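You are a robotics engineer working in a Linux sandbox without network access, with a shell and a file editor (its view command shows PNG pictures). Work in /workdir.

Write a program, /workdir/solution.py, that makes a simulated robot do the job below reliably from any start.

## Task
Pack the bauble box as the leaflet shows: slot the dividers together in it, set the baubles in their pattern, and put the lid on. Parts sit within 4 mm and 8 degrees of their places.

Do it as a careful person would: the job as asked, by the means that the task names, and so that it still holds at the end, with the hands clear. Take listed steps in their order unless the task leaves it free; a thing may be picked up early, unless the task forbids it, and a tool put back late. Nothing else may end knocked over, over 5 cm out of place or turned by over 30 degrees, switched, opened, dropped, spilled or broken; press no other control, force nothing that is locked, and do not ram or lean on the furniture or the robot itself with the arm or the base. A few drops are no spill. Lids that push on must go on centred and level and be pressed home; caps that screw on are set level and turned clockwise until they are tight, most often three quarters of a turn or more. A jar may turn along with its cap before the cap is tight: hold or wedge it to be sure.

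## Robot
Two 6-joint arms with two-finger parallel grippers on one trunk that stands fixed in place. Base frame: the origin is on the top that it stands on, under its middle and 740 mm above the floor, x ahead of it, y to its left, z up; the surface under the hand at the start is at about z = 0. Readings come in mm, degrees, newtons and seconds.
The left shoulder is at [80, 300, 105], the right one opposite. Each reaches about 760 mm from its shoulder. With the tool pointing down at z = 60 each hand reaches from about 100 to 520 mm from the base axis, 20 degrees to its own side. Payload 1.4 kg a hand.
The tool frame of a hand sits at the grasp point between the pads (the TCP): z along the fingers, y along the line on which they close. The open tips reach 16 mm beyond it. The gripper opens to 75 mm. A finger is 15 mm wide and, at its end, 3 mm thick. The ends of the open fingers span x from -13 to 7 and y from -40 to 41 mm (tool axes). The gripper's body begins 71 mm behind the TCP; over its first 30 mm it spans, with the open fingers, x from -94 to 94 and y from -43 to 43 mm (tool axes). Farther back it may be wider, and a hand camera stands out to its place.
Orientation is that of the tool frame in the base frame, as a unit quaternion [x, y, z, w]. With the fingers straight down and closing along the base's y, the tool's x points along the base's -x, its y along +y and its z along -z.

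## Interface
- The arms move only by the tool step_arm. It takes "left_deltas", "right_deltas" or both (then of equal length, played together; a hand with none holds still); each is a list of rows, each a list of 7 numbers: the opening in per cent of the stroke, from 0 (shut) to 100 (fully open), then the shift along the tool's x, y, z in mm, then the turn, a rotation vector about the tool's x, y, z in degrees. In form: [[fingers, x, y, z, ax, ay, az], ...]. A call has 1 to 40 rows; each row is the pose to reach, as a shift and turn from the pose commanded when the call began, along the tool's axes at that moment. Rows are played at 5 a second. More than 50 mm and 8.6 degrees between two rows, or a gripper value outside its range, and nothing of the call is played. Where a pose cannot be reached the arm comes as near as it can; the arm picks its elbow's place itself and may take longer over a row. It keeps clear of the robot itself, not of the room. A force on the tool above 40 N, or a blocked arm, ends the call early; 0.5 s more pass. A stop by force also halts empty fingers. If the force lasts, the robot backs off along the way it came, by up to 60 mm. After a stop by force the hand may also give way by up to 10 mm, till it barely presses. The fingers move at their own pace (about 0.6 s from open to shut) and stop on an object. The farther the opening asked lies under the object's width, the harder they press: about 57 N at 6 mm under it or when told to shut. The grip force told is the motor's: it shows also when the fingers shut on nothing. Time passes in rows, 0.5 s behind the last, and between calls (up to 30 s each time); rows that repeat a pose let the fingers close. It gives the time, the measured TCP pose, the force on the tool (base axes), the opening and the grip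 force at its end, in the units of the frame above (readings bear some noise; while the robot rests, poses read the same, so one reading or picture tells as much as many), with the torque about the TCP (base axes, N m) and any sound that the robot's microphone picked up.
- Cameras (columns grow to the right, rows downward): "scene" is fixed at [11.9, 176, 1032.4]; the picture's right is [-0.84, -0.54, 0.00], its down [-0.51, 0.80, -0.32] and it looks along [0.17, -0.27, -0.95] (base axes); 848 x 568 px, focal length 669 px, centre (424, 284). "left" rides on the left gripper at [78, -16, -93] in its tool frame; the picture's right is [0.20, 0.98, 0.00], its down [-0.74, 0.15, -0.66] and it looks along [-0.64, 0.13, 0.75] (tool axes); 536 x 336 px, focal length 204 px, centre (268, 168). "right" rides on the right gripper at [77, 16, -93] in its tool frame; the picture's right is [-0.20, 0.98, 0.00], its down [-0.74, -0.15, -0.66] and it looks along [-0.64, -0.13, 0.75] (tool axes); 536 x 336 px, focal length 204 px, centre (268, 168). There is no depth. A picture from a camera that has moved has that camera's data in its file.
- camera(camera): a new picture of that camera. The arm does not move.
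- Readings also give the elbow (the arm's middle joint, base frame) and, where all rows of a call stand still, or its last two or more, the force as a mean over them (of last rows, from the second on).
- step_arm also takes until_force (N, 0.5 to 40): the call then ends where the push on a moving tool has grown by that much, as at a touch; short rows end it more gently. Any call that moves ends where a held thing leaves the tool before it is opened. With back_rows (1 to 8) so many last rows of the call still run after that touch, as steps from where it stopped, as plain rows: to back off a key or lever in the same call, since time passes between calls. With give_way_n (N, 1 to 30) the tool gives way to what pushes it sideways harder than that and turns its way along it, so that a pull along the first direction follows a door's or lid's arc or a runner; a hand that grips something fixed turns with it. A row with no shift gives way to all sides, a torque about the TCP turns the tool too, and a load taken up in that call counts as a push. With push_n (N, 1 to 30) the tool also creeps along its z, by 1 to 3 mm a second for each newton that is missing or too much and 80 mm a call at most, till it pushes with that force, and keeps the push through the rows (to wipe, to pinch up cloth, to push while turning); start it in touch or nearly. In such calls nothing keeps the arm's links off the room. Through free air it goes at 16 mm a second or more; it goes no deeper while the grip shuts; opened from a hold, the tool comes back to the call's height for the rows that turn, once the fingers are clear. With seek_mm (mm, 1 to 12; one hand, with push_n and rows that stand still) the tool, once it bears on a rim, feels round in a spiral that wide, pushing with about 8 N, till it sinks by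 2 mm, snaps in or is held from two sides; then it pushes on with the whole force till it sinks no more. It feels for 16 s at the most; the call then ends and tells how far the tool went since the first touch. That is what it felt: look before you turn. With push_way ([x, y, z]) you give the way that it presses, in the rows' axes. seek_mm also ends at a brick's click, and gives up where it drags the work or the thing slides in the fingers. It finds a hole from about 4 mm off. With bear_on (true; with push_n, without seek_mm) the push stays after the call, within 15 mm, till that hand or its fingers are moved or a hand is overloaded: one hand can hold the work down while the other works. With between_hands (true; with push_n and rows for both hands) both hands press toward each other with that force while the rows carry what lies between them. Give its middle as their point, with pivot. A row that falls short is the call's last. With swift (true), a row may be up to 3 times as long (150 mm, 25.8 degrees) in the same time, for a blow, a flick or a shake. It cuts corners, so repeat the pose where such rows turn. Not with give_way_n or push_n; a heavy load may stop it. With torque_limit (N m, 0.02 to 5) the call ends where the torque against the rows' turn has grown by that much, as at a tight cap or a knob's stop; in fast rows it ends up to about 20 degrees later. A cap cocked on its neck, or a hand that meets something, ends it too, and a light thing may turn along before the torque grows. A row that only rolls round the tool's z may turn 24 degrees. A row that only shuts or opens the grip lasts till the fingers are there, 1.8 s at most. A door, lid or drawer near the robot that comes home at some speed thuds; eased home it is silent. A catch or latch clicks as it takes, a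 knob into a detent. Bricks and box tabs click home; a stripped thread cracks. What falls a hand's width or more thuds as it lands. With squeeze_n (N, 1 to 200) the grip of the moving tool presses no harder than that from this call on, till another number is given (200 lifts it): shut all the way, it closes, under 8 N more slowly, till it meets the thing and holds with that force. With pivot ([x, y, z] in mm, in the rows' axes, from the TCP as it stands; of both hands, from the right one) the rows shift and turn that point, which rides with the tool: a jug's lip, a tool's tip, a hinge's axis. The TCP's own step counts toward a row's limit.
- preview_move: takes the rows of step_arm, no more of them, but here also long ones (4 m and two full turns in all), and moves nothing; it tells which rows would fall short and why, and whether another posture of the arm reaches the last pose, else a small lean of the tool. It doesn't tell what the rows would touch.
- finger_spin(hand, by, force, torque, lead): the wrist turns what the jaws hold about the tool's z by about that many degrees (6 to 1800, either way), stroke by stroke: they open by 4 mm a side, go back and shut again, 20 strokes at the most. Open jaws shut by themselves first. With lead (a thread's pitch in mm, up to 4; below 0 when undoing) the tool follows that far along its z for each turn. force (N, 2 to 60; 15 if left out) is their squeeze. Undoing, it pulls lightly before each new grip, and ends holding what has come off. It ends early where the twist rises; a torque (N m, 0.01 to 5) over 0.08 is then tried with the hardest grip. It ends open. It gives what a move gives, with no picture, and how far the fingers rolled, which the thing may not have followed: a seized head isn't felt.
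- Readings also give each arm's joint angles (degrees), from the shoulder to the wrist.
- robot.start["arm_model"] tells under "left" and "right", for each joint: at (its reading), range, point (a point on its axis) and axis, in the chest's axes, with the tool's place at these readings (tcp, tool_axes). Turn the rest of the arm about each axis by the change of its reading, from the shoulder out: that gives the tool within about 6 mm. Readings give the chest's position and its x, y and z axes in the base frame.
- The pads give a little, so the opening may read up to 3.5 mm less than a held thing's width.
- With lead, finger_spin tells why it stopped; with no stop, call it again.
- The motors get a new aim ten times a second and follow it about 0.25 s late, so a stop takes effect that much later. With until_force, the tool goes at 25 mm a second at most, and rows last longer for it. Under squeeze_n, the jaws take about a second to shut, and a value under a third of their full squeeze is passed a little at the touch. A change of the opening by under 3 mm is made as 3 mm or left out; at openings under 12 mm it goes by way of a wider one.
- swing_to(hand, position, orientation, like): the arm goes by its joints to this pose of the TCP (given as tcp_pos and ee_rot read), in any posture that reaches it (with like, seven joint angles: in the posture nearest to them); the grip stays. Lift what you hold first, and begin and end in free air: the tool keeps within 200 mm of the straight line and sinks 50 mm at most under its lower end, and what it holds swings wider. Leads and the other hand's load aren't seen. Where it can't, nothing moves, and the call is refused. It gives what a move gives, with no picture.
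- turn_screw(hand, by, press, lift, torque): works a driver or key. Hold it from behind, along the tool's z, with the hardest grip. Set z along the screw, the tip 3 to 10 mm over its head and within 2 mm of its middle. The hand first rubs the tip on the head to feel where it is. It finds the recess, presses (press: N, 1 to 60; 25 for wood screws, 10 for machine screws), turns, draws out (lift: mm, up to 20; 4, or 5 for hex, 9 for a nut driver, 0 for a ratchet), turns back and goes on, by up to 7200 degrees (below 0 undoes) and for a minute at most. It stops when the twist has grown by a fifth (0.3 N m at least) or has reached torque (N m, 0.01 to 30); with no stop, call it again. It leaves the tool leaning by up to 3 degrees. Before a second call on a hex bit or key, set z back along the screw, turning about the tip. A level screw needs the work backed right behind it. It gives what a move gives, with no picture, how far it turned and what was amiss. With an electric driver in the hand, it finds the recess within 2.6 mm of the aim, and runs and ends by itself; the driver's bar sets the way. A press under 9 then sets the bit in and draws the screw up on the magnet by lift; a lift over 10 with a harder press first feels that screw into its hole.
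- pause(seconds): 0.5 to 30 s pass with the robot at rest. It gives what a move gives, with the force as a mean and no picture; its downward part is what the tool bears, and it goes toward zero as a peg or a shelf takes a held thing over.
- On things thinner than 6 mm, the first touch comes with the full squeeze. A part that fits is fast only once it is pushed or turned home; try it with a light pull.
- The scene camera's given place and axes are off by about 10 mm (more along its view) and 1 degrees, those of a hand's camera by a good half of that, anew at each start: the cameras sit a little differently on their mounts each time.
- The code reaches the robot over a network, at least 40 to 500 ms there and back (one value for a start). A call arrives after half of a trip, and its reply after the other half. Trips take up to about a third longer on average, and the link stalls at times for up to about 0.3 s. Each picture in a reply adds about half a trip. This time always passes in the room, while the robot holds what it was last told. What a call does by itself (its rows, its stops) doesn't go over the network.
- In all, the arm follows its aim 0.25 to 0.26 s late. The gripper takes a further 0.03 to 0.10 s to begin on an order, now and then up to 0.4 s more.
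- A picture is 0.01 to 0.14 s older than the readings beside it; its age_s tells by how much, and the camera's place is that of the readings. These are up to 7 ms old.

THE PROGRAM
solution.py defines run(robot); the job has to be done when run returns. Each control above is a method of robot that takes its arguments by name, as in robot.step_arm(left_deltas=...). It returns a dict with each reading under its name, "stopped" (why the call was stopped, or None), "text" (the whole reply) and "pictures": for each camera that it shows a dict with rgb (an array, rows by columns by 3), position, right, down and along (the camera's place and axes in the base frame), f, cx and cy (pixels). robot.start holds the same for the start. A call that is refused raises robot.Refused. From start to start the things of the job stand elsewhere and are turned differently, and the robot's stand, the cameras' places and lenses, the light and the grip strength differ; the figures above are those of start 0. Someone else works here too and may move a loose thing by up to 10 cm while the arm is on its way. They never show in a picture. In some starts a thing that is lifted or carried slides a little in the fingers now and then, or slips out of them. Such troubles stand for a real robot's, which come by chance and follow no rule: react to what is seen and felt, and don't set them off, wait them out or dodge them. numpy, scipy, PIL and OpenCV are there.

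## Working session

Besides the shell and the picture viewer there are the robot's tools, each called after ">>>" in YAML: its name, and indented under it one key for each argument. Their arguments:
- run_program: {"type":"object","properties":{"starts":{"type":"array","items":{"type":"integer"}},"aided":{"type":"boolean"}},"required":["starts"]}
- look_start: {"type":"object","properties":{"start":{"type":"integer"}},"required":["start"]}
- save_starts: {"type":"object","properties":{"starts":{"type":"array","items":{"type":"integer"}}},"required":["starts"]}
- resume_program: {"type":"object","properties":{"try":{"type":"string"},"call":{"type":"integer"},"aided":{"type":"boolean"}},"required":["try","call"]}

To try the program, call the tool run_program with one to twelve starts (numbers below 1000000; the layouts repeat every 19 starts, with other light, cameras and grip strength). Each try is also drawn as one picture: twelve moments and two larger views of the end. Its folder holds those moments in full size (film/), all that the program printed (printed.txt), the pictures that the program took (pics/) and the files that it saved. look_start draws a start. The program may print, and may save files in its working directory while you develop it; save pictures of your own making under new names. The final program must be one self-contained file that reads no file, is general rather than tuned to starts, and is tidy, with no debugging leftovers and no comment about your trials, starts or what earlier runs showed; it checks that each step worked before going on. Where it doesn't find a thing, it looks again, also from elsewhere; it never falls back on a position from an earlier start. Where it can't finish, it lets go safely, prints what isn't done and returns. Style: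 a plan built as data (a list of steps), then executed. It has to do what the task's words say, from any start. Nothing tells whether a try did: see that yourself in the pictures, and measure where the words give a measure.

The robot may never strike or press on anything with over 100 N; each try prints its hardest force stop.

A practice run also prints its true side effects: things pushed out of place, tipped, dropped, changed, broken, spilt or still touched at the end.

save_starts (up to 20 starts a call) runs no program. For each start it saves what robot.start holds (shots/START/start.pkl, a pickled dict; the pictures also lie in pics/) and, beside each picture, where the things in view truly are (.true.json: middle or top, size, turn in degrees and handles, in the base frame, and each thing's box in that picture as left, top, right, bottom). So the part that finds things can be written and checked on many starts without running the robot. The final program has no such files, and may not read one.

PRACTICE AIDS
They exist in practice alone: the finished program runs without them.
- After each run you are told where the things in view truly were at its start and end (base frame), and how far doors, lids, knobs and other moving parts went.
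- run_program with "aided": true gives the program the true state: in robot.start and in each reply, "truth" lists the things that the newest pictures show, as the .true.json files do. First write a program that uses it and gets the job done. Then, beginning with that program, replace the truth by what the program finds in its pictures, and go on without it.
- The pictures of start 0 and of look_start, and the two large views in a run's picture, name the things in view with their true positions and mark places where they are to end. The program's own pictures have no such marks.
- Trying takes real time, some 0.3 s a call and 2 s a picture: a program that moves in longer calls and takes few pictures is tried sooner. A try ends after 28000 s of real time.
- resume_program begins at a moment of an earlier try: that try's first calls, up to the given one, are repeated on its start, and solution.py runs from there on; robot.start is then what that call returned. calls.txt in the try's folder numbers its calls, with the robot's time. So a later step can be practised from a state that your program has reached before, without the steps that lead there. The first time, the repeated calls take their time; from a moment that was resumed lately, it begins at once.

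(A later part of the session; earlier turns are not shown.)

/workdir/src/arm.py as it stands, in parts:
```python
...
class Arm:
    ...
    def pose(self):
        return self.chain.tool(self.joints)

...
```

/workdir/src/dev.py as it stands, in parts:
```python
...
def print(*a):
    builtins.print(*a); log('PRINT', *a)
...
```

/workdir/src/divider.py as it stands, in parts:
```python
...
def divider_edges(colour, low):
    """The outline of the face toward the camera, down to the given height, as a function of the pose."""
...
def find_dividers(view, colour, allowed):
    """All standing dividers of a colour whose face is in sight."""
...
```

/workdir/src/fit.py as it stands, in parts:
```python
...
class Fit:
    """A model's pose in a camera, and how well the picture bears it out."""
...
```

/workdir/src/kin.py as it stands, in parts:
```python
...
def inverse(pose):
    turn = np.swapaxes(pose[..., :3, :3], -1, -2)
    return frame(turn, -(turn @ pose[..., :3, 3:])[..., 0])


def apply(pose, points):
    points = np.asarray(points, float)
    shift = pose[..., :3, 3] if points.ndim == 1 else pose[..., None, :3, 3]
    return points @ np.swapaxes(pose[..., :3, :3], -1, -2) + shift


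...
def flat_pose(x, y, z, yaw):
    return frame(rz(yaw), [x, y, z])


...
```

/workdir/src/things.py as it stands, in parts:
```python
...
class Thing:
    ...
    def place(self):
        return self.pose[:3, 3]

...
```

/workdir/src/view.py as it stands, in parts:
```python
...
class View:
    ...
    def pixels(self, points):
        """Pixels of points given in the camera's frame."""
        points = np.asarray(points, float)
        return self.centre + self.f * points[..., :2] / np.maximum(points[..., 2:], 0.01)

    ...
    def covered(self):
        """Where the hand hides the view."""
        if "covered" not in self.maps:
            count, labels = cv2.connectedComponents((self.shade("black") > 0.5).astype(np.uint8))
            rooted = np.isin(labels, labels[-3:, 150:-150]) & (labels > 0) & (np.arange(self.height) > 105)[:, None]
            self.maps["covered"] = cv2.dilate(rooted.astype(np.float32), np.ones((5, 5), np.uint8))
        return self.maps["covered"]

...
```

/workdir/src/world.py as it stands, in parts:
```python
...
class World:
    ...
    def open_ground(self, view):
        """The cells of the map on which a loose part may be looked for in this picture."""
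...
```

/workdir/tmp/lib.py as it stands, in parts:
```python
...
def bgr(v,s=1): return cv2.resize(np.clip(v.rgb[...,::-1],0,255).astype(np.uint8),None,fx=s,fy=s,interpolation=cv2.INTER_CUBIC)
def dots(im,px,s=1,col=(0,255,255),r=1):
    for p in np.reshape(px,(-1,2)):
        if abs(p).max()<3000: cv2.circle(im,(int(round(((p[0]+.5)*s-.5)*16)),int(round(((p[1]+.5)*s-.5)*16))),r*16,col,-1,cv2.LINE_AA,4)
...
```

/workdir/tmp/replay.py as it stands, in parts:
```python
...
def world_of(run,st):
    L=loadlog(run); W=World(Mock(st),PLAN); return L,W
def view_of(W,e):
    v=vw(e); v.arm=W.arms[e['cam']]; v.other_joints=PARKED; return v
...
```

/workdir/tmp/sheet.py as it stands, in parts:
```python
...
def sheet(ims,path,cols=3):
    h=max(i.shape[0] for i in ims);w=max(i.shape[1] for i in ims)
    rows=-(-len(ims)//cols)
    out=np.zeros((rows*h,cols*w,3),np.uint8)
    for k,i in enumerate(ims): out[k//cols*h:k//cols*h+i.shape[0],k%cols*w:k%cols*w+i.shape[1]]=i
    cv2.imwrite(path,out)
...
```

```bash
cd /workdir && cat src/bauble.py src/box.py; cat tmp/replay.py tmp/lib.py tmp/mock.py tmp/sheet.py
```

```text
BALL, CAP_RADIUS, CAP_MIDDLE, CAP_TOP = 18.0, 4.8, 21.5, 23.5
ON_TABLE, IN_DIMPLE, IN_BOX = 18.0, 30.0, 22.0
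LOOKS = {"silver": 18.8, "gold": 18.5, "red": 18.3}


class Sphere:
    """A ball's outline fitted in a picture. Its centre comes from the outline's size, weighed against a known height."""

    def __init__(self, view, guess, colour, reach=0.4, height=None, hidden=None):
        self.view, self.colour, radius = view, colour, LOOKS[colour]
        seen = apply(inverse(view.pose), guess)
        way, size = unit(seen), radius / np.sqrt(max(seen @ seen - radius ** 2, 1.0))
        ring = rz(np.arange(0.0, 360.0, 6.0))[:, :2, 0]
        for span in (reach, 0.12):
            axes = turn_onto(way)
            pixel = way[2] ** 1.5 / (view.f * size)
            span = max(span, 2.5 * pixel)
            steps = np.linspace(1 - span, 1 + span, 2 * int(span / max(0.5 * pixel, 0.012)) + 1)
            strength, sight = self.edges(axes, size, ring, steps, pixel)
            if hidden is not None:
                sight = sight & ~hidden(guess + (radius + 0.5) * ring @ (view.pose[:3, :3] @ axes).T[:2])
                strength = strength * sight[:, None]
            shift, grown, on_edge = self.circle(strength, ring, steps, span, pixel)
            way, size = unit(axes @ np.r_[size * shift, 1.0]), size * grown
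        self.sight, self.support = sight.mean(), on_edge.sum() / max(sight.sum(), 1)
        self.ray, distance = view.pose[:3, :3] @ way, radius * np.sqrt(1 + size ** -2.0)
        self.doubt = distance * np.hypot(0.25 * pixel, 0.006) / max(self.sight * self.support, 0.1)
        self.free = view.pose[:3, 3] + distance * self.ray
        self.centre = self.free if height is None else self.at_height(height)
        inner = np.c_[size * np.vstack([0.45 * ring, 0.75 * ring]), np.ones(2 * len(ring))]
        pixels = view.pixels(inner @ turn_onto(way).T)
        clear = view.clear(pixels)
        self.filled = sample(view.shade(colour), pixels)[clear].sum() / max(clear.sum(), 30)

    def edges(self, axes, size, ring, steps, pixel):
        """Strength of the outline along each spoke, and which spokes are in sight."""
        def spots(radii):
            flat = size * ring[:, None, :] * radii[None, :, None]
            return self.view.pixels(np.concatenate([flat, np.ones_like(flat[..., :1])], axis=2) @ axes.T)

        view, inner, outer = self.view, spots(steps - 0.8 * pixel), spots(steps + 0.8 * pixel)
        change = (sample(view.soft, outer) - sample(view.soft, inner)) / view.level
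        mirror = self.colour == "silver"
        strength = np.linalg.norm(change - (0.2 if mirror else 0.7) * change.mean(axis=2, keepdims=True), axis=2)
        shade = view.shade(self.colour)
        within, beyond = sample(shade, spots(steps - 2.5 * pixel)), sample(shade, spots(steps + 2.5 * pixel))
        strength *= 1.0 - 0.7 * beyond if mirror else (1.0 + within - beyond) * (0.3 + 0.7 * np.minimum(2 * within, 1.0))
        sight = view.clear(outer)
        return strength * sight, sight[:, len(steps) // 2]

    @staticmethod
    def circle(strength, ring, steps, span, pixel):
        """The circle that runs along most edges: its shift and size, and the spokes that bear it out."""
        index, pitch = np.arange(len(ring)), steps[1] - steps[0]
        tries = grid(*[np.linspace(-0.75, 0.75, 11) * span] * 2, np.linspace(-0.4, 0.4, 7) * span).T
        basis = np.c_[ring, np.ones(len(ring))]
        width = 2 * int(0.075 * span / pitch) + 1
        votes = cv2.dilate(np.minimum(strength, 0.2).astype(np.float32), np.ones((1, width), np.uint8))
        spots = np.rint((tries @ basis.T + span) / pitch).astype(int)
        total = (votes[index, np.clip(spots, 0, len(steps) - 1)] * (spots >= 0) * (spots < len(steps))).sum(axis=1)
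        best = tries[np.argmax(total * (1 - 0.1 * np.sum(tries ** 2, axis=1) / span ** 2))]
        for window in (max(0.2 * span, 1.5 * pixel), 1.5 * pixel, 1.2 * pixel):
            near = np.abs(steps - 1 - (basis @ best)[:, None]) <= window + pitch
            peak = np.clip(np.argmax(strength * near, axis=1), 1, len(steps) - 2)
            before, top, after = (strength[index, peak + k] for k in (-1, 0, 1))
            found = steps[peak] - 1 + 0.5 * pitch * np.clip((after - before) / (2 * top - before - after + 1e-6), -1, 1)
            good = (top > 0.04) & (top >= before) & (top >= after)
            for _ in range(3):
                weight = good * np.minimum(top, 0.2) / (1 + ((found - basis @ best) / (0.5 * window)) ** 2) ** 2
                best = best + np.linalg.solve(basis.T @ (basis * weight[:, None]) + 0.01 * np.eye(3),
                                              basis.T @ (weight * (found - basis @ best)))
        return best[:2], 1 + best[2], good & (np.abs(found - basis @ best) < max(0.7 * pixel, 0.025))

    def at_height(self, z, doubt=1.0):
        along = (z - self.free[2]) / min(self.ray[2], -0.05)
        return self.free + self.ray * along * self.doubt ** 2 / (self.doubt ** 2 + (doubt / self.ray[2]) ** 2)

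    def sound(self, low=ON_TABLE, high=IN_DIMPLE):
        """Whether this looks like a bauble that rests between these heights."""
        slack = 4.0 + 3.0 * self.doubt * abs(self.ray[2])
        return (self.sight > 0.45 and self.support > 0.55 and self.filled > 0.5
                and low - slack < self.free[2] < high + slack)


def find_spheres(view, colour, allowed=None):
    """All baubles of a colour in a picture, within the allowed cells of the map."""
    laid, sight = view.from_above(view.shade(colour), 24.0)
    distance = CELL * np.hypot(*np.meshgrid(*[np.arange(-12, 13)] * 2))
    disc, ring = np.float32(distance < 15), np.float32(np.abs(distance - 31) < 4)
    score = cv2.filter2D(laid, -1, disc / disc.sum() - 0.7 * ring / ring.sum())
    score, found = score if allowed is None else score * allowed, []
    for _ in range(16):
        cell = np.unravel_index(np.argmax(score), score.shape)
        if score[cell] < 0.38:
            break
        score[np.linalg.norm(MAP - MAP[cell], axis=2) < 22] = 0.0
        sphere = Sphere(view, np.r_[MAP[cell], 24.0], colour)
        if sphere.sound() and all(angle_between(sphere.ray, other.ray) > 1.5 for other in found):
            found.append(sphere)
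    return found


def cap_axes(count=6000):
    """Evenly spread ways that the cap of a resting bauble can point."""
    z = np.linspace(1.0, -0.58, count)
    return rz(137.508 * np.arange(count))[:, :, 0] * np.sqrt(1 - z ** 2)[:, None] + z[:, None] * UP


CAP_AXES = cap_axes()


def cap_evidence(sphere):
    """How much the picture speaks for a cap at each of CAP_AXES: by its colour or grain, and by its round top."""
    view, seen = sphere.view, apply(inverse(sphere.view.pose), sphere.centre)
    distance, axes = np.linalg.norm(seen), turn_onto(seen)
    spots = np.stack(np.meshgrid(*[np.arange(-34.0, 34.1, 0.5)] * 2), axis=2)
    pixels = view.pixels(np.dstack([spots, np.full(spots.shape[:2], distance)]) @ axes.T)
    sight = view.clear(pixels)
    beyond = np.linalg.norm(spots, axis=2) - LOOKS[sphere.colour]
    yellow, warm = -sample(view.blue, pixels), sample(view.warm, pixels)
    bright = cv2.GaussianBlur(sample(view.rgb[..., 0] + view.rgb[..., 1] - view.rgb[..., 2], pixels), (0, 0), 1.0)
    if sphere.colour == "gold":
        closed = cv2.morphologyEx(bright, cv2.MORPH_CLOSE, np.uint8(disc(4) > 0))
        inner = 1.2 * ramp((closed - bright) / (closed + 40.0), 0.015, 0.07) * ramp(-beyond, 1.5, 3.5) - 0.12
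    else:
        inner = ramp(yellow, *((0.15, 0.35) if sphere.colour == "red" else (0.25, 0.5))) * ramp(-warm, -0.8, -0.5)
        inner = 1.7 * inner - 0.6
    ground = np.percentile(yellow[np.abs(beyond - 10.0) < 3.0], 70)
    outer = ramp(yellow - max(ground, 0.1), 0.1, 0.35) * ramp(-warm, -0.8, -0.5) * (beyond > 1.0)
    lone = 1.0 - ramp(cv2.filter2D(np.float32(outer * (beyond > 9.5)), -1, disc(24)), 0.03, 0.12)
    outer = (1.6 * outer * lone - 0.15 * (beyond > 1.0)) * sight
    front, back = (cv2.filter2D(np.float32(part), -1, disc(12))
                   for part in (outer + inner * sight * (beyond <= 1.0), outer))

    def spots_of(points):
        return (points[..., :2] * distance / (distance + points[..., 2:]) + 34.0) * 2.0

    ways = CAP_AXES @ view.pose[:3, :3] @ axes
    facing, middle = ramp(-ways[:, 2], -0.25, 0.15), spots_of(CAP_MIDDLE * ways)
    evidence = facing * sample(front, middle) + (1.0 - facing) * sample(back, middle)
    across = unit(np.cross(ways, [0.0, 1.0, 0.001]))
    ring = rz(np.arange(0.0, 360.0, 18.0))[:, :2, 0] @ np.stack([across, np.cross(ways, across)], axis=1)
    light = np.log(cv2.GaussianBlur(sample(view.grey, pixels), (0, 0), 0.7) + 20.0)
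    steps = np.diff([sample(light, spots_of(CAP_TOP * ways[:, None] + (CAP_RADIUS + k) * ring)) for k in (-0.6, 0.6)], axis=0)[0]
    round_top = np.sqrt(np.minimum(np.abs(steps) / 0.15, 1.0)).mean(axis=1) ** 2
    plain = ramp(-ways[:, 2], 0.45, 0.7) * (sample(np.float32(sight), middle) > 0.5)
    return evidence + 1.3 * (round_top - 0.3) * plain


def disc(radius):
    shape = cv2.getStructuringElement(cv2.MORPH_ELLIPSE, (2 * radius + 1,) * 2).astype(np.float32)
    return shape / shape.sum()


def best_axis(evidence):
    top = evidence.max()
    near = CAP_AXES @ CAP_AXES[np.argmax(evidence)] > 0.9
    return unit(np.maximum(evidence - top + 0.1 * max(top, 0.1), 0.0) * near @ CAP_AXES)


DIMPLE = 14.0


def empty_dimple(view, guess):
    """The centre of a bauble in the dimple near the guess, if that is seen and is empty; else None."""
    spots = guess[:2] + np.stack(np.meshgrid(*[np.arange(-30.0, 31.0)] * 2, indexing="ij"), axis=2)
    pixels = view.project(np.dstack([spots, np.full(spots.shape[:2], BOARD_TOP)]))
    light = cv2.GaussianBlur(np.log(sample(view.grey, pixels) + 20.0), (0, 0), 0.8)
    wood = np.float32(sample(view.shade("wood"), pixels) * view.clear(pixels))
    slope = np.gradient(light)[0] + 1j * np.gradient(light)[1]
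    doubled = slope ** 2 / (np.abs(slope) ** 2 + 0.012 ** 2)
    offsets = np.arange(-17, 18)[:, None] + 1j * np.arange(-17, 18)
    ring = np.maximum(1.0 - np.abs(np.abs(offsets) - DIMPLE) / 1.8, 0.0)
    ring = ring / ring.sum() * np.exp(2j * np.angle(offsets))
    score = sum(cv2.filter2D(np.float32(part(doubled)), -1, np.float32(part(ring))) for part in (np.real, np.imag))
    score *= (cv2.filter2D(wood, -1, disc(17)) > 0.8) & (np.linalg.norm(spots - guess[:2], axis=2) < 6)
    return np.r_[spots[score == score.max()][0], IN_DIMPLE] if score.max() > 0.22 else None


BOX_HALF, BOX_INNER, BOX_HEIGHT, BOX_FLOOR = 72.0, 69.0, 54.0, 4.0
LANE = 23.5


def rim_edges():
    edges = []
    for turn in (0, 90, 180, 270):
        for half, out in ((BOX_HALF, 1), (BOX_INNER, -1)):
            a, b, way = np.array([[half, -66, BOX_HEIGHT], [half, 66, BOX_HEIGHT], [out, 0, 0]]) @ rz(turn).T
            edges.append(Edge(a, b, way, "pale", 1))
    return edges


def wall_blocks():
    blocks = []
    for side in (-1, 1):
        low, high = sorted((side * BOX_INNER, side * BOX_HALF))
        blocks += [[[low, -BOX_HALF, 0], [high, BOX_HALF, BOX_HEIGHT]],
                   [[-BOX_HALF, low, 0], [BOX_HALF, high, BOX_HEIGHT]]]
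    return blocks


def find_squares(view, image, z, half, band, count=3):
    """Likely poses of a level square whose border is bright in the image, best first."""
    laid, sight = view.from_above(image, z)
    laid, sight = (cv2.resize(part, None, fx=0.5, fy=0.5, interpolation=cv2.INTER_AREA) for part in (laid, sight))
    reach = int((half + band) * 0.72 / CELL) + 1
    spots = 2 * CELL * np.stack(np.meshgrid(*[np.arange(-reach, reach + 1)] * 2, indexing="ij"), axis=2)
    yaws, scores = np.arange(0.0, 90.0, 7.5), []
    for yaw in yaws:
        beyond = np.abs(spots @ rz(yaw)[:2, :2]).max(axis=2) - half
        means = []
        for ring in (np.abs(beyond + band / 2 + 1) < band / 2, np.abs(beyond - band / 2 - 3) < band / 2):
            ring = ring.astype(np.float32) / ring.sum()
            means.append([cv2.filter2D(part, -1, ring, borderType=cv2.BORDER_CONSTANT) for part in (laid, sight)])
        (inner, inner_sight), (outer, outer_sight) = means
        scores.append((inner / (inner_sight + 0.02) - outer / (outer_sight + 0.02))
                      * np.sqrt(np.maximum(np.minimum(inner_sight, outer_sight), 0.0)))
    scores, found = np.array(scores), []
    for _ in range(count):
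        turn, row, column = np.unravel_index(np.argmax(scores), scores.shape)
        if scores[turn, row, column] < 0.15:
            break
        found.append(flat_pose(*(MAP[0, 0] + CELL * (2 * np.array([row, column]) + 0.5)), z, yaws[turn]))
        scores[:, max(row - 5, 0):row + 6, max(column - 5, 0):column + 6] = 0.0
    return found


def fit_box(view, guess, rough, reaches=(14, 6, 3, 2)):
    """The box near a guess, or None. A rough view's own pose is not yet calibrated."""
    spread = [6, 6, 10, 30, 30, 20] if rough else [0.4, 0.4, 10, 30, 30, 1.2]
    fit = Fit(view, inverse(view.pose) @ guess, rim_edges(), spread, reaches, view.covered())
    sides = fit.hits.reshape(4, 2).sum(axis=1) >= 10
    if fit.support < (0.65 if rough else 0.45) or fit.hits.sum() < 70 or sides.sum() < (3 if rough else 2):
        return None
    if not (sides[0] or sides[2]) or not (sides[1] or sides[3]):
        return None
    level = angle_between(fit.place[:3, 2], UP) < (12 if rough else 2.5)
    return fit if level and abs(fit.place[2, 3]) < (45 if rough else 6) else None


def find_box(view, rough=False):
    """Searches the whole picture for the box."""
    inside = np.minimum(view.shade("plain") + 0.6 * (view.shade("red") + view.shade("green") + view.shade("gold")), 1)
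    fits = []
    for rise in (0, -22, 22) if rough else (0,):
        for square in find_squares(view, inside, BOX_HEIGHT + rise, BOX_HALF, 14.0):
            fits.append(fit_box(view, moved(square, -BOX_HEIGHT * UP), rough, (18, 8, 3, 2)))
            if fits[-1] is not None and fits[-1].support > 0.7:
                return fits[-1]
    return max((fit for fit in fits if fit is not None), key=lambda fit: fit.hits.sum(), default=None)


def lane_redness(view, place):
    """How red the guides look, if they run across the x of this pose of the box; and how many were in sight."""
    x, lane, side, z = grid((-66.5, 66.5), (-LANE, LANE), (-3.5, 3.5), np.arange(10.0, 40.0, 4.0))
    points = np.c_[x, lane + side, z]
    pixels = view.project(apply(place, points))
    eye = apply(inverse(place), view.pose[:3, 3])
    sight = view.clear(pixels) & ~shadowed(points, eye, wall_blocks())
    return sample(view.shade("red"), pixels)[sight].sum(), sight.sum()
"""World.note on logged views"""
from mock import *
def world_of(run,st):
    L=loadlog(run); W=World(Mock(st),PLAN); return L,W
def view_of(W,e):
    v=vw(e); v.arm=W.arms[e['cam']]; v.other_joints=PARKED; return v
if __name__=='__main__':
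    L,W=world_of(int(sys.argv[1]),int(sys.argv[2])); W.box=L[12]['box']
    for k in eval(sys.argv[3]):
        v=view_of(W,L[k]); W.note(v)
        print(k,W.left_edge,list(W.boards),' '.join(f"{t.colour[0]}{t.NAME[0]}({t.place[0]:.0f},{t.place[1]:.0f},{t.place[2]:.0f})" for t in W.loose))
import pickle,json,glob,os,sys
for _f in open('/workdir/src/ORDER').read().split():
    if os.path.exists(f'/workdir/src/{_f}'): exec(compile(open(f'/workdir/src/{_f}').read(),_f,'exec'))
from sheet import sheet
np.set_printoptions(precision=2,suppress=True,linewidth=200)
def start(i): return pickle.load(open(f'/workdir/shots/{i}/start.pkl','rb'))
def truth(i,c='scene'): return json.load(open(f'/workdir/shots/{i}/pics/000_{c}.true.json'))['things']
def loadlog(r,name='log'):
    f=open(glob.glob(f'/workdir/runs/{r:03d}_*/{name}.pkl')[0],'rb'); out=[]
    try:
        while True: out.append(pickle.load(f))
    except (EOFError,pickle.UnpicklingError): pass
    return out[0] if isinstance(out[0],list) else out
def vw(e):
    v=View(e['pic']); v.pose=e['camera']; v.tool=e['tool']; return v
def bgr(v,s=1): return cv2.resize(np.clip(v.rgb[...,::-1],0,255).astype(np.uint8),None,fx=s,fy=s,interpolation=cv2.INTER_CUBIC)
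def dots(im,px,s=1,col=(0,255,255),r=1):
    for p in np.reshape(px,(-1,2)):
        if abs(p).max()<3000: cv2.circle(im,(int(round(((p[0]+.5)*s-.5)*16)),int(round(((p[1]+.5)*s-.5)*16))),r*16,col,-1,cv2.LINE_AA,4)
def label(im,t): cv2.putText(im,str(t),(4,im.shape[0]-6),0,.55,(0,255,255),2); return im
"""kinematic stand-in: no pictures, exact joints"""
from lib import *
class Mock:
    class Refused(Exception): pass
    def __init__(s,i):
        s.start=start(i); s.start['truth']=truth(i); s.t=0; s.ch={k:Chain(k) for k in('left','right')}
        s.T={k:s.ch[k].tool(np.delete(s.start[k+'_joint angles'],2)) for k in s.ch}; s.o={k:75. for k in s.ch}
    def reply(s):
        r=dict(t=s.t,stopped=None,text='')
        for k in s.ch: r.update({k+'_joint angles':np.insert(s.ch[k].solve(s.T[k]),2,0),k+'_tcp_pos':s.T[k][:3,3],k+'_opening':s.o[k],k+'_force':[0,0,0]})
        return r
    def swing_to(s,hand,position,orientation,like):
        s.T[hand]=frame(Rotation.from_quat(orientation).as_matrix(),position); s.t+=1.5; return s.reply()
    def step_arm(s,**kw):
        for k in s.ch:
            rows=kw.get(k+'_deltas')
            if rows:
                assert len(rows)<=40
                P=[s.T[k]]+[s.T[k]@twist(np.r_[r[4:],r[1:4]]) for r in rows]
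                for a,b in zip(P,P[1:]):
                    o=offset_from(a,b); assert np.linalg.norm(o[:3])<8.6 and np.linalg.norm(o[3:])<50,o
                s.T[k]=P[-1]; s.o[k]=rows[-1][0]*.75; s.t+=.2*len(rows)+.7
        return s.reply()
    def camera(s,camera): s.t+=.3; return dict(pictures=s.start['pictures'],truth=s.start['truth'],text='')
import pickle,sys,cv2,numpy as np
def sheet(ims,path,cols=3):
    h=max(i.shape[0] for i in ims);w=max(i.shape[1] for i in ims)
    rows=-(-len(ims)//cols)
    out=np.zeros((rows*h,cols*w,3),np.uint8)
    for k,i in enumerate(ims): out[k//cols*h:k//cols*h+i.shape[0],k%cols*w:k%cols*w+i.shape[1]]=i
    cv2.imwrite(path,out)
if __name__=='__main__':
    from lib import loadlog
    log=loadlog(int(sys.argv[1]))
    sel=eval(sys.argv[2]) if len(sys.argv)>2 else range(len(log))
    sc=float(sys.argv[3]) if len(sys.argv)>3 else 1
    ims=[]
    for k in sel:
        e=log[k]; im=cv2.resize(e['pic']['rgb'][...,::-1],(int(536*sc),int(336*sc)),interpolation=cv2.INTER_CUBIC if e['cam']!='scene' else cv2.INTER_AREA)
        cv2.putText(im,f"{k} {e['tag']}",(4,im.shape[0]-6),0,.6,(0,255,255),2); ims.append(im)
    sheet(ims,'/workdir/tmp/s.png',int(sys.argv[4]) if len(sys.argv)>4 else 3)
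```

View /workdir/start0/pics/000_scene.png

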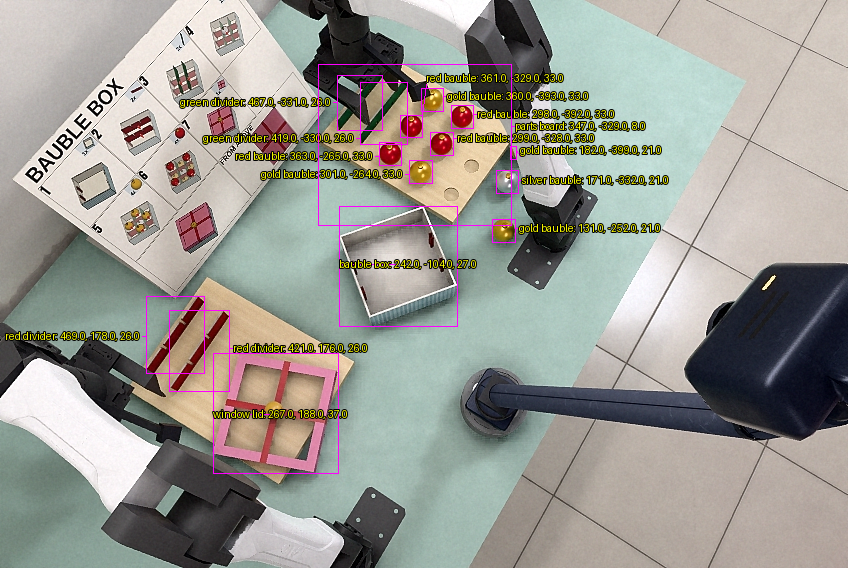

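```bash
cd /workdir/tmp && python3 sheet.py 11 "range(3,19)" 0.75 4 && python3 replay.py 11 8 "range(3,20)" | cut -c1-400
```

```text
3 583.0 [] 
4 583.0 [] gb(190,-87,-7) gb(318,-50,22) gb(154,-10,-5) rb(387,-114,23) rb(325,-121,12) rb(383,-47,25) rb(341,-218,-31)
5 583.0 [] gb(190,-87,-7) gb(318,-50,22) gb(154,-10,-5) rb(383,-47,25) rb(341,-218,-31) rd(448,355,6) gb(294,-58,32) gb(360,-194,26) rb(357,-59,30) rb(358,-127,28)
6 748.0 [] gb(190,-87,-7) gb(297,-57,32) gb(154,-10,-5) rb(383,-47,25) rb(341,-218,-31) rd(448,355,6) gb(294,-58,32) gb(360,-194,26) rb(359,-57,33) rb(358,-127,28) pl(271,399,16) gb(168,-84,14)
7 748.0 [] gb(190,-87,-7) gb(297,-57,32) gb(154,-10,-5) rb(383,-47,25) rb(341,-218,-31) rd(455,358,6) gb(294,-58,32) gb(360,-194,26) rb(359,-57,33) rb(358,-127,28) pl(264,404,14) gb(168,-84,14)
8 748.0 [] gb(190,-87,-7) gb(297,-57,32) gb(154,-10,-5) rb(383,-47,25) rb(341,-218,-31) rd(455,358,6) gb(294,-58,32) gb(360,-194,26) rb(359,-57,33) rb(358,-127,28) pl(269,396,17) gb(168,-84,14)
9 748.0 [] gb(190,-87,-7) gb(291,-56,27) gb(154,-10,-5) rb(341,-218,-31) rd(455,358,6) gb(294,-58,32) gb(354,-186,24) rb(354,-56,26) rb(353,-121,27) pl(269,396,17) gb(163,-81,15) sb(152,-157,-3) rb(290,-186,25) rb(291,-121,27)
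10 748.0 [] gb(190,-87,-7) gb(293,-57,27) gb(154,-10,-5) rb(341,-218,-31) rd(455,358,6) gb(294,-58,32) gb(354,-186,24) rb(358,-56,24) rb(358,-122,24) pl(269,396,17) gb(166,-82,12) sb(152,-157,-3) rb(290,-186,25) rb(291,-121,27) gd(413,-122,6)
11 748.0 [] gb(190,-87,-7) gb(293,-57,27) gb(154,-10,-5) rb(341,-218,-31) rd(455,358,6) gb(294,-58,32) gb(354,-183,29) rb(358,-56,24) rb(358,-122,24) pl(269,396,17) gb(166,-82,12) sb(152,-157,-3) rb(291,-183,28) rb(291,-121,27) gd(413,-122,6) sb(165,-152,20)
12 748.0 ['red'] gb(190,-87,-7) gb(293,-57,27) gb(154,-10,-5) rb(341,-218,-31) rd(456,362,6) gb(294,-58,32) gb(354,-183,29) rb(358,-56,24) rb(358,-122,24) pl(268,397,17) gb(166,-82,12) sb(152,-157,-3) rb(291,-183,28) rb(291,-121,27) gd(413,-122,6) sb(165,-152,20) rd(408,365,6) sb(528,263,10)
13 748.0 ['red'] gb(190,-87,-7) gb(293,-57,27) gb(154,-10,-5) rb(341,-218,-31) rd(456,362,6) gb(294,-58,32) gb(354,-183,29) rb(358,-56,24) rb(358,-122,24) pl(268,397,17) gb(166,-82,12) sb(152,-157,-3) rb(291,-121,27) gd(413,-122,6) sb(165,-152,20) rd(408,365,6) sb(528,263,10) gb(114,-14,2)
14 748.0 ['red'] gb(190,-87,-7) gb(293,-57,27) gb(154,-10,-5) rb(341,-218,-31) rd(456,362,6) gb(294,-58,32) gb(354,-183,29) rb(358,-56,24) rb(358,-122,24) pl(268,397,17) gb(166,-82,12) sb(164,-144,12) rb(291,-121,27) gd(413,-122,6) sb(165,-152,20) rd(408,365,6) sb(528,263,10) gb(114,-14,2) gb(131,19,3)
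15 748.0 ['red'] gb(190,-87,-7) gb(293,-57,27) gb(154,-10,-5) rb(341,-218,-31) rd(456,362,6) gb(294,-58,32) gb(354,-183,29) rb(358,-56,24) rb(358,-122,24) pl(268,397,17) gb(166,-82,12) sb(165,-152,21) rb(291,-121,27) gd(413,-122,6) sb(165,-152,20) rd(408,365,6) sb(528,263,10) gb(114,-14,2) gb(131,19,3)
16 748.0 ['red'] gb(190,-87,-7) gb(293,-57,27) gb(154,-10,-5) rb(341,-218,-31) rd(456,362,6) gb(294,-58,32) gb(354,-183,29) rb(358,-56,24) rb(358,-122,24) pl(268,396,16) gb(166,-82,12) sb(165,-152,21) rb(291,-121,27) gd(413,-122,6) sb(165,-152,20) rd(408,365,6) sb(528,263,10) gb(114,-14,2) gb(131,19,3)
17 748.0 ['red'] gb(190,-87,-7) gb(293,-57,27) gb(135,-7,11) rb(341,-218,-31) rd(456,362,6) gb(294,-58,32) gb(354,-183,29) rb(358,-56,24) rb(358,-122,24) pl(268,396,16) gb(166,-82,15) sb(163,-151,20) rb(291,-121,27) gd(413,-122,6) sb(165,-152,20) rd(408,365,6) sb(528,263,10) gb(114,-14,2) gb(131,19,3) rb(294,-186,28)
18 748.0 ['red'] gb(190,-87,-7) gb(293,-57,27) gb(135,-7,11) rb(341,-218,-31) rd(456,362,6) gb(294,-58,32) gb(354,-183,29) rb(358,-56,24) rb(358,-122,24) pl(268,397,17) gb(166,-82,15) sb(163,-151,20) rb(291,-121,27) gd(413,-122,6) sb(165,-152,20) rd(408,365,6) sb(528,263,10) gb(114,-14,2) gb(131,19,3) rb(294,-186,28)
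19 748.0 ['red'] gb(190,-87,-7) gb(293,-57,27) gb(135,-7,11) rb(341,-218,-31) rd(456,362,6) gb(294,-58,32) gb(354,-183,29) rb(358,-56,24) rb(358,-122,24) pl(268,397,17) gb(166,-82,15) sb(163,-151,20) rb(291,-121,27) gd(413,-122,6) sb(165,-152,20) rd(408,365,6) sb(528,263,10) gb(114,-14,2) gb(131,19,3) rb(294,-186,28)
```

View /workdir/tmp/s.png

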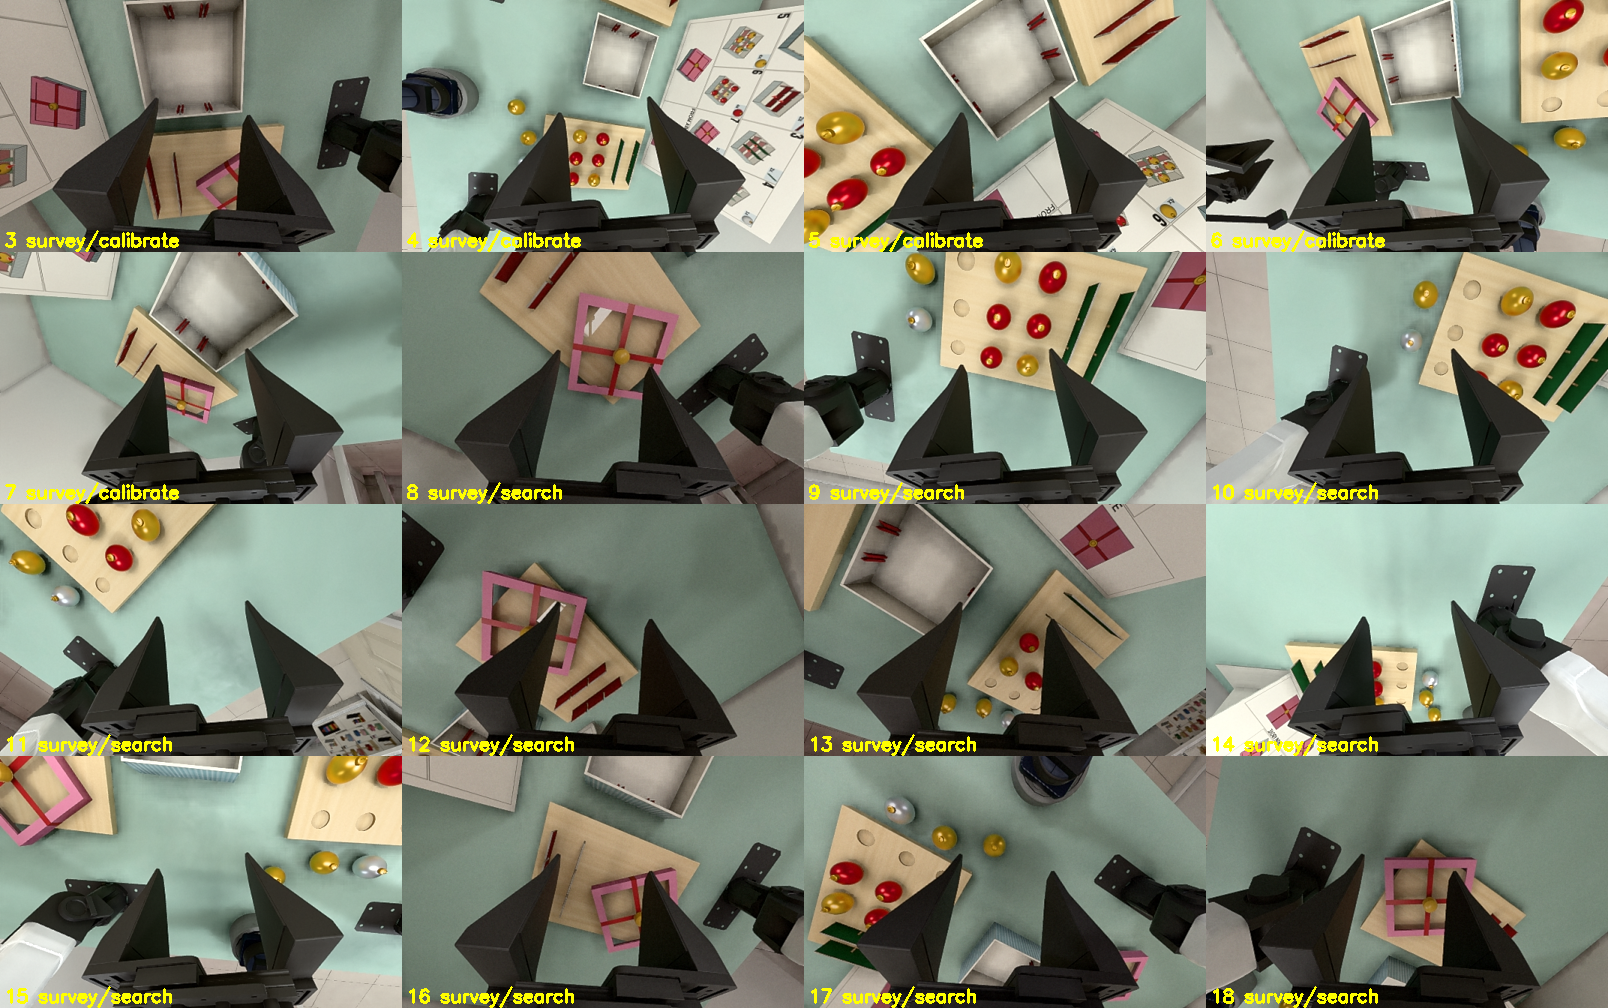

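```bash
cd /workdir/tmp && cat recal.py; cat > t35.py <<'EOF'
from replay import *
L,W=world_of(11,8); W.box=L[12]['box']
ims=[]
for k,col in ((9,'green'),(10,'green'),(13,'green'),(8,'red'),(12,'red'),(16,'red')):
    v=view_of(W,L[k]); 
    T=[t for t in L[k]['truth'] if t['name']==col+' divider']
    im=bgr(v,1.5)
    for t in T:
        g=flat_pose(*t['centre'][:2],6,t['yaw'])
        fit = Fit(v, inverse(v.pose) @ g, divider_edges(col, 10),[1.0, 0.4, 6, 12, 12, 1.0], (8,4,2), v.covered())
        print(k,t['centre'],t['yaw'],fit.place[:3,3],round(fit.support,2),fit.hits,fit.looked, 'eye',apply(inverse(g),v.pose[:3,3]))
        dots(im,v.pixels(apply(fit.pose,fit.rows[fit.good,:3])),1.5)
    print('  found',[f.place[:3,3] for f in find_dividers(v,col,W.open_ground(v))])
    ims.append(im)
sheet(ims,'s.png',2)
EOF
python3 t35.py
```

```text
"""recalibrates the logged views of a run offline"""
from lib import *
class R: pass
def views(run,st):
    L=loadlog(run); r=R(); r.start=start(st); cal=Calibration(); arms={s:Arm(r,s) for s in ('left','right')}
    f=f'/workdir/tmp/poses{run}.pkl'
    if not os.path.exists(f):
        for a in arms.values():
            a.given_mount=[e for e in L if e['cam']==a.side][0]['given']; cal.enrol(a); cal.see_tips(a,View(r.start['pictures'][a.side]))
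        for e in L:
            a=arms[e['cam']]; a.read,a.slack,a.opening=e['read'],e['slack'],e['opening']; v=View(e['pic']); v.pose=a.pose@a.mount
            F=find_box(v,True) if e['tag'][:1] in ('v','') else None
            if F is not None and F.support>.8 and len(cal.values)<45: cal.see_box(a,F)
        P=[]
        for e in L:
            a=arms[e['cam']]; a.read,a.slack=e['read'],e['slack']; P.append((a.pose,a.pose@a.mount))
        pickle.dump(P,open(f,'wb'))
    for e,(t,c) in zip(L,pickle.load(open(f,'rb'))): e['tool'],e['camera']=t,c
    return L
9 [412.0, -120.0, 26.0] -90.0 [ 410.71 -121.7     5.96] 0.99 [ 7  0 35 12 10  2] [ 8.  0. 35. 12. 10.  2.] eye [ -7.68 -98.36 272.39]
9 [460.0, -120.0, 26.0] -90.0 [ 458.54 -121.65    5.92] 0.99 [ 9  0 42 12 10  8] [10.  0. 42. 12. 10.  8.] eye [  -7.68 -146.36  272.39]
  found []
10 [412.0, -120.0, 26.0] -90.0 [ 412.54 -121.92    3.76] 1.0 [16 10 43 12 10  9] [16. 10. 43. 12. 10.  9.] eye [  -6.4  -250.04  273.7 ]
10 [460.0, -120.0, 26.0] -90.0 [ 458.29 -120.49    5.73] 1.0 [ 0 12 26  9 11  9] [ 0. 12. 26.  9. 11.  9.] eye [  -6.4  -298.04  273.7 ]
  found [array([ 412.55, -121.92,    3.74])]
13 [412.0, -120.0, 26.0] -90.0 [ 412. -120.    6.] 0.0 [0 0 0 0 0 0] [ 4.  9. 24.  3.  7.  6.] eye [-189.04    4.65  273.52]
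13 [460.0, -120.0, 26.0] -90.0 [ 460.05 -120.      5.98] 0.2 [0 0 6 5 2 0] [ 6.  9. 29.  8.  7.  6.] eye [-189.04  -43.35  273.52]
  found []
8 [407.0, 364.0, 26.0] -93.0 [408.76 363.08   5.97] 1.0 [ 5  0 12 12  0 31] [ 5.  0. 12. 12.  0. 31.] eye [-16.5  -68.49 272.56]
8 [455.0, 361.0, 26.0] -93.0 [457.01 360.69   5.97] 1.0 [ 9  0 11  0  0 16] [ 9.  0. 11.  0.  0. 16.] eye [ -16.99 -116.58  272.56]
  found []
12 [407.0, 364.0, 26.0] -93.0 [407.64 365.06   5.77] 0.97 [ 6  7  8  7  6 25] [ 6.  8.  8.  7.  7. 25.] eye [-163.78 -146.72  272.93]
12 [455.0, 361.0, 26.0] -93.0 [455.69 361.95   5.53] 0.98 [ 7  7  7  7  7 24] [ 7.  8.  7.  7.  7. 24.] eye [-164.27 -194.81  272.93]
  found [array([455.68, 361.96,   5.53]), array([407.63, 365.07,   5.78])]
16 [407.0, 364.0, 26.0] -93.0 [407. 364.   6.] 0.0 [0 0 0 0 0 0] [ 6.  0.  8.  9. 10. 30.] eye [102.4    0.71 273.26]
16 [455.0, 361.0, 26.0] -93.0 [455.68 359.54   5.98] 0.96 [ 0  2  0  0 11 11] [ 0.  3.  0.  0. 11. 11.] eye [101.92 -47.38 273.26]
  found []
```

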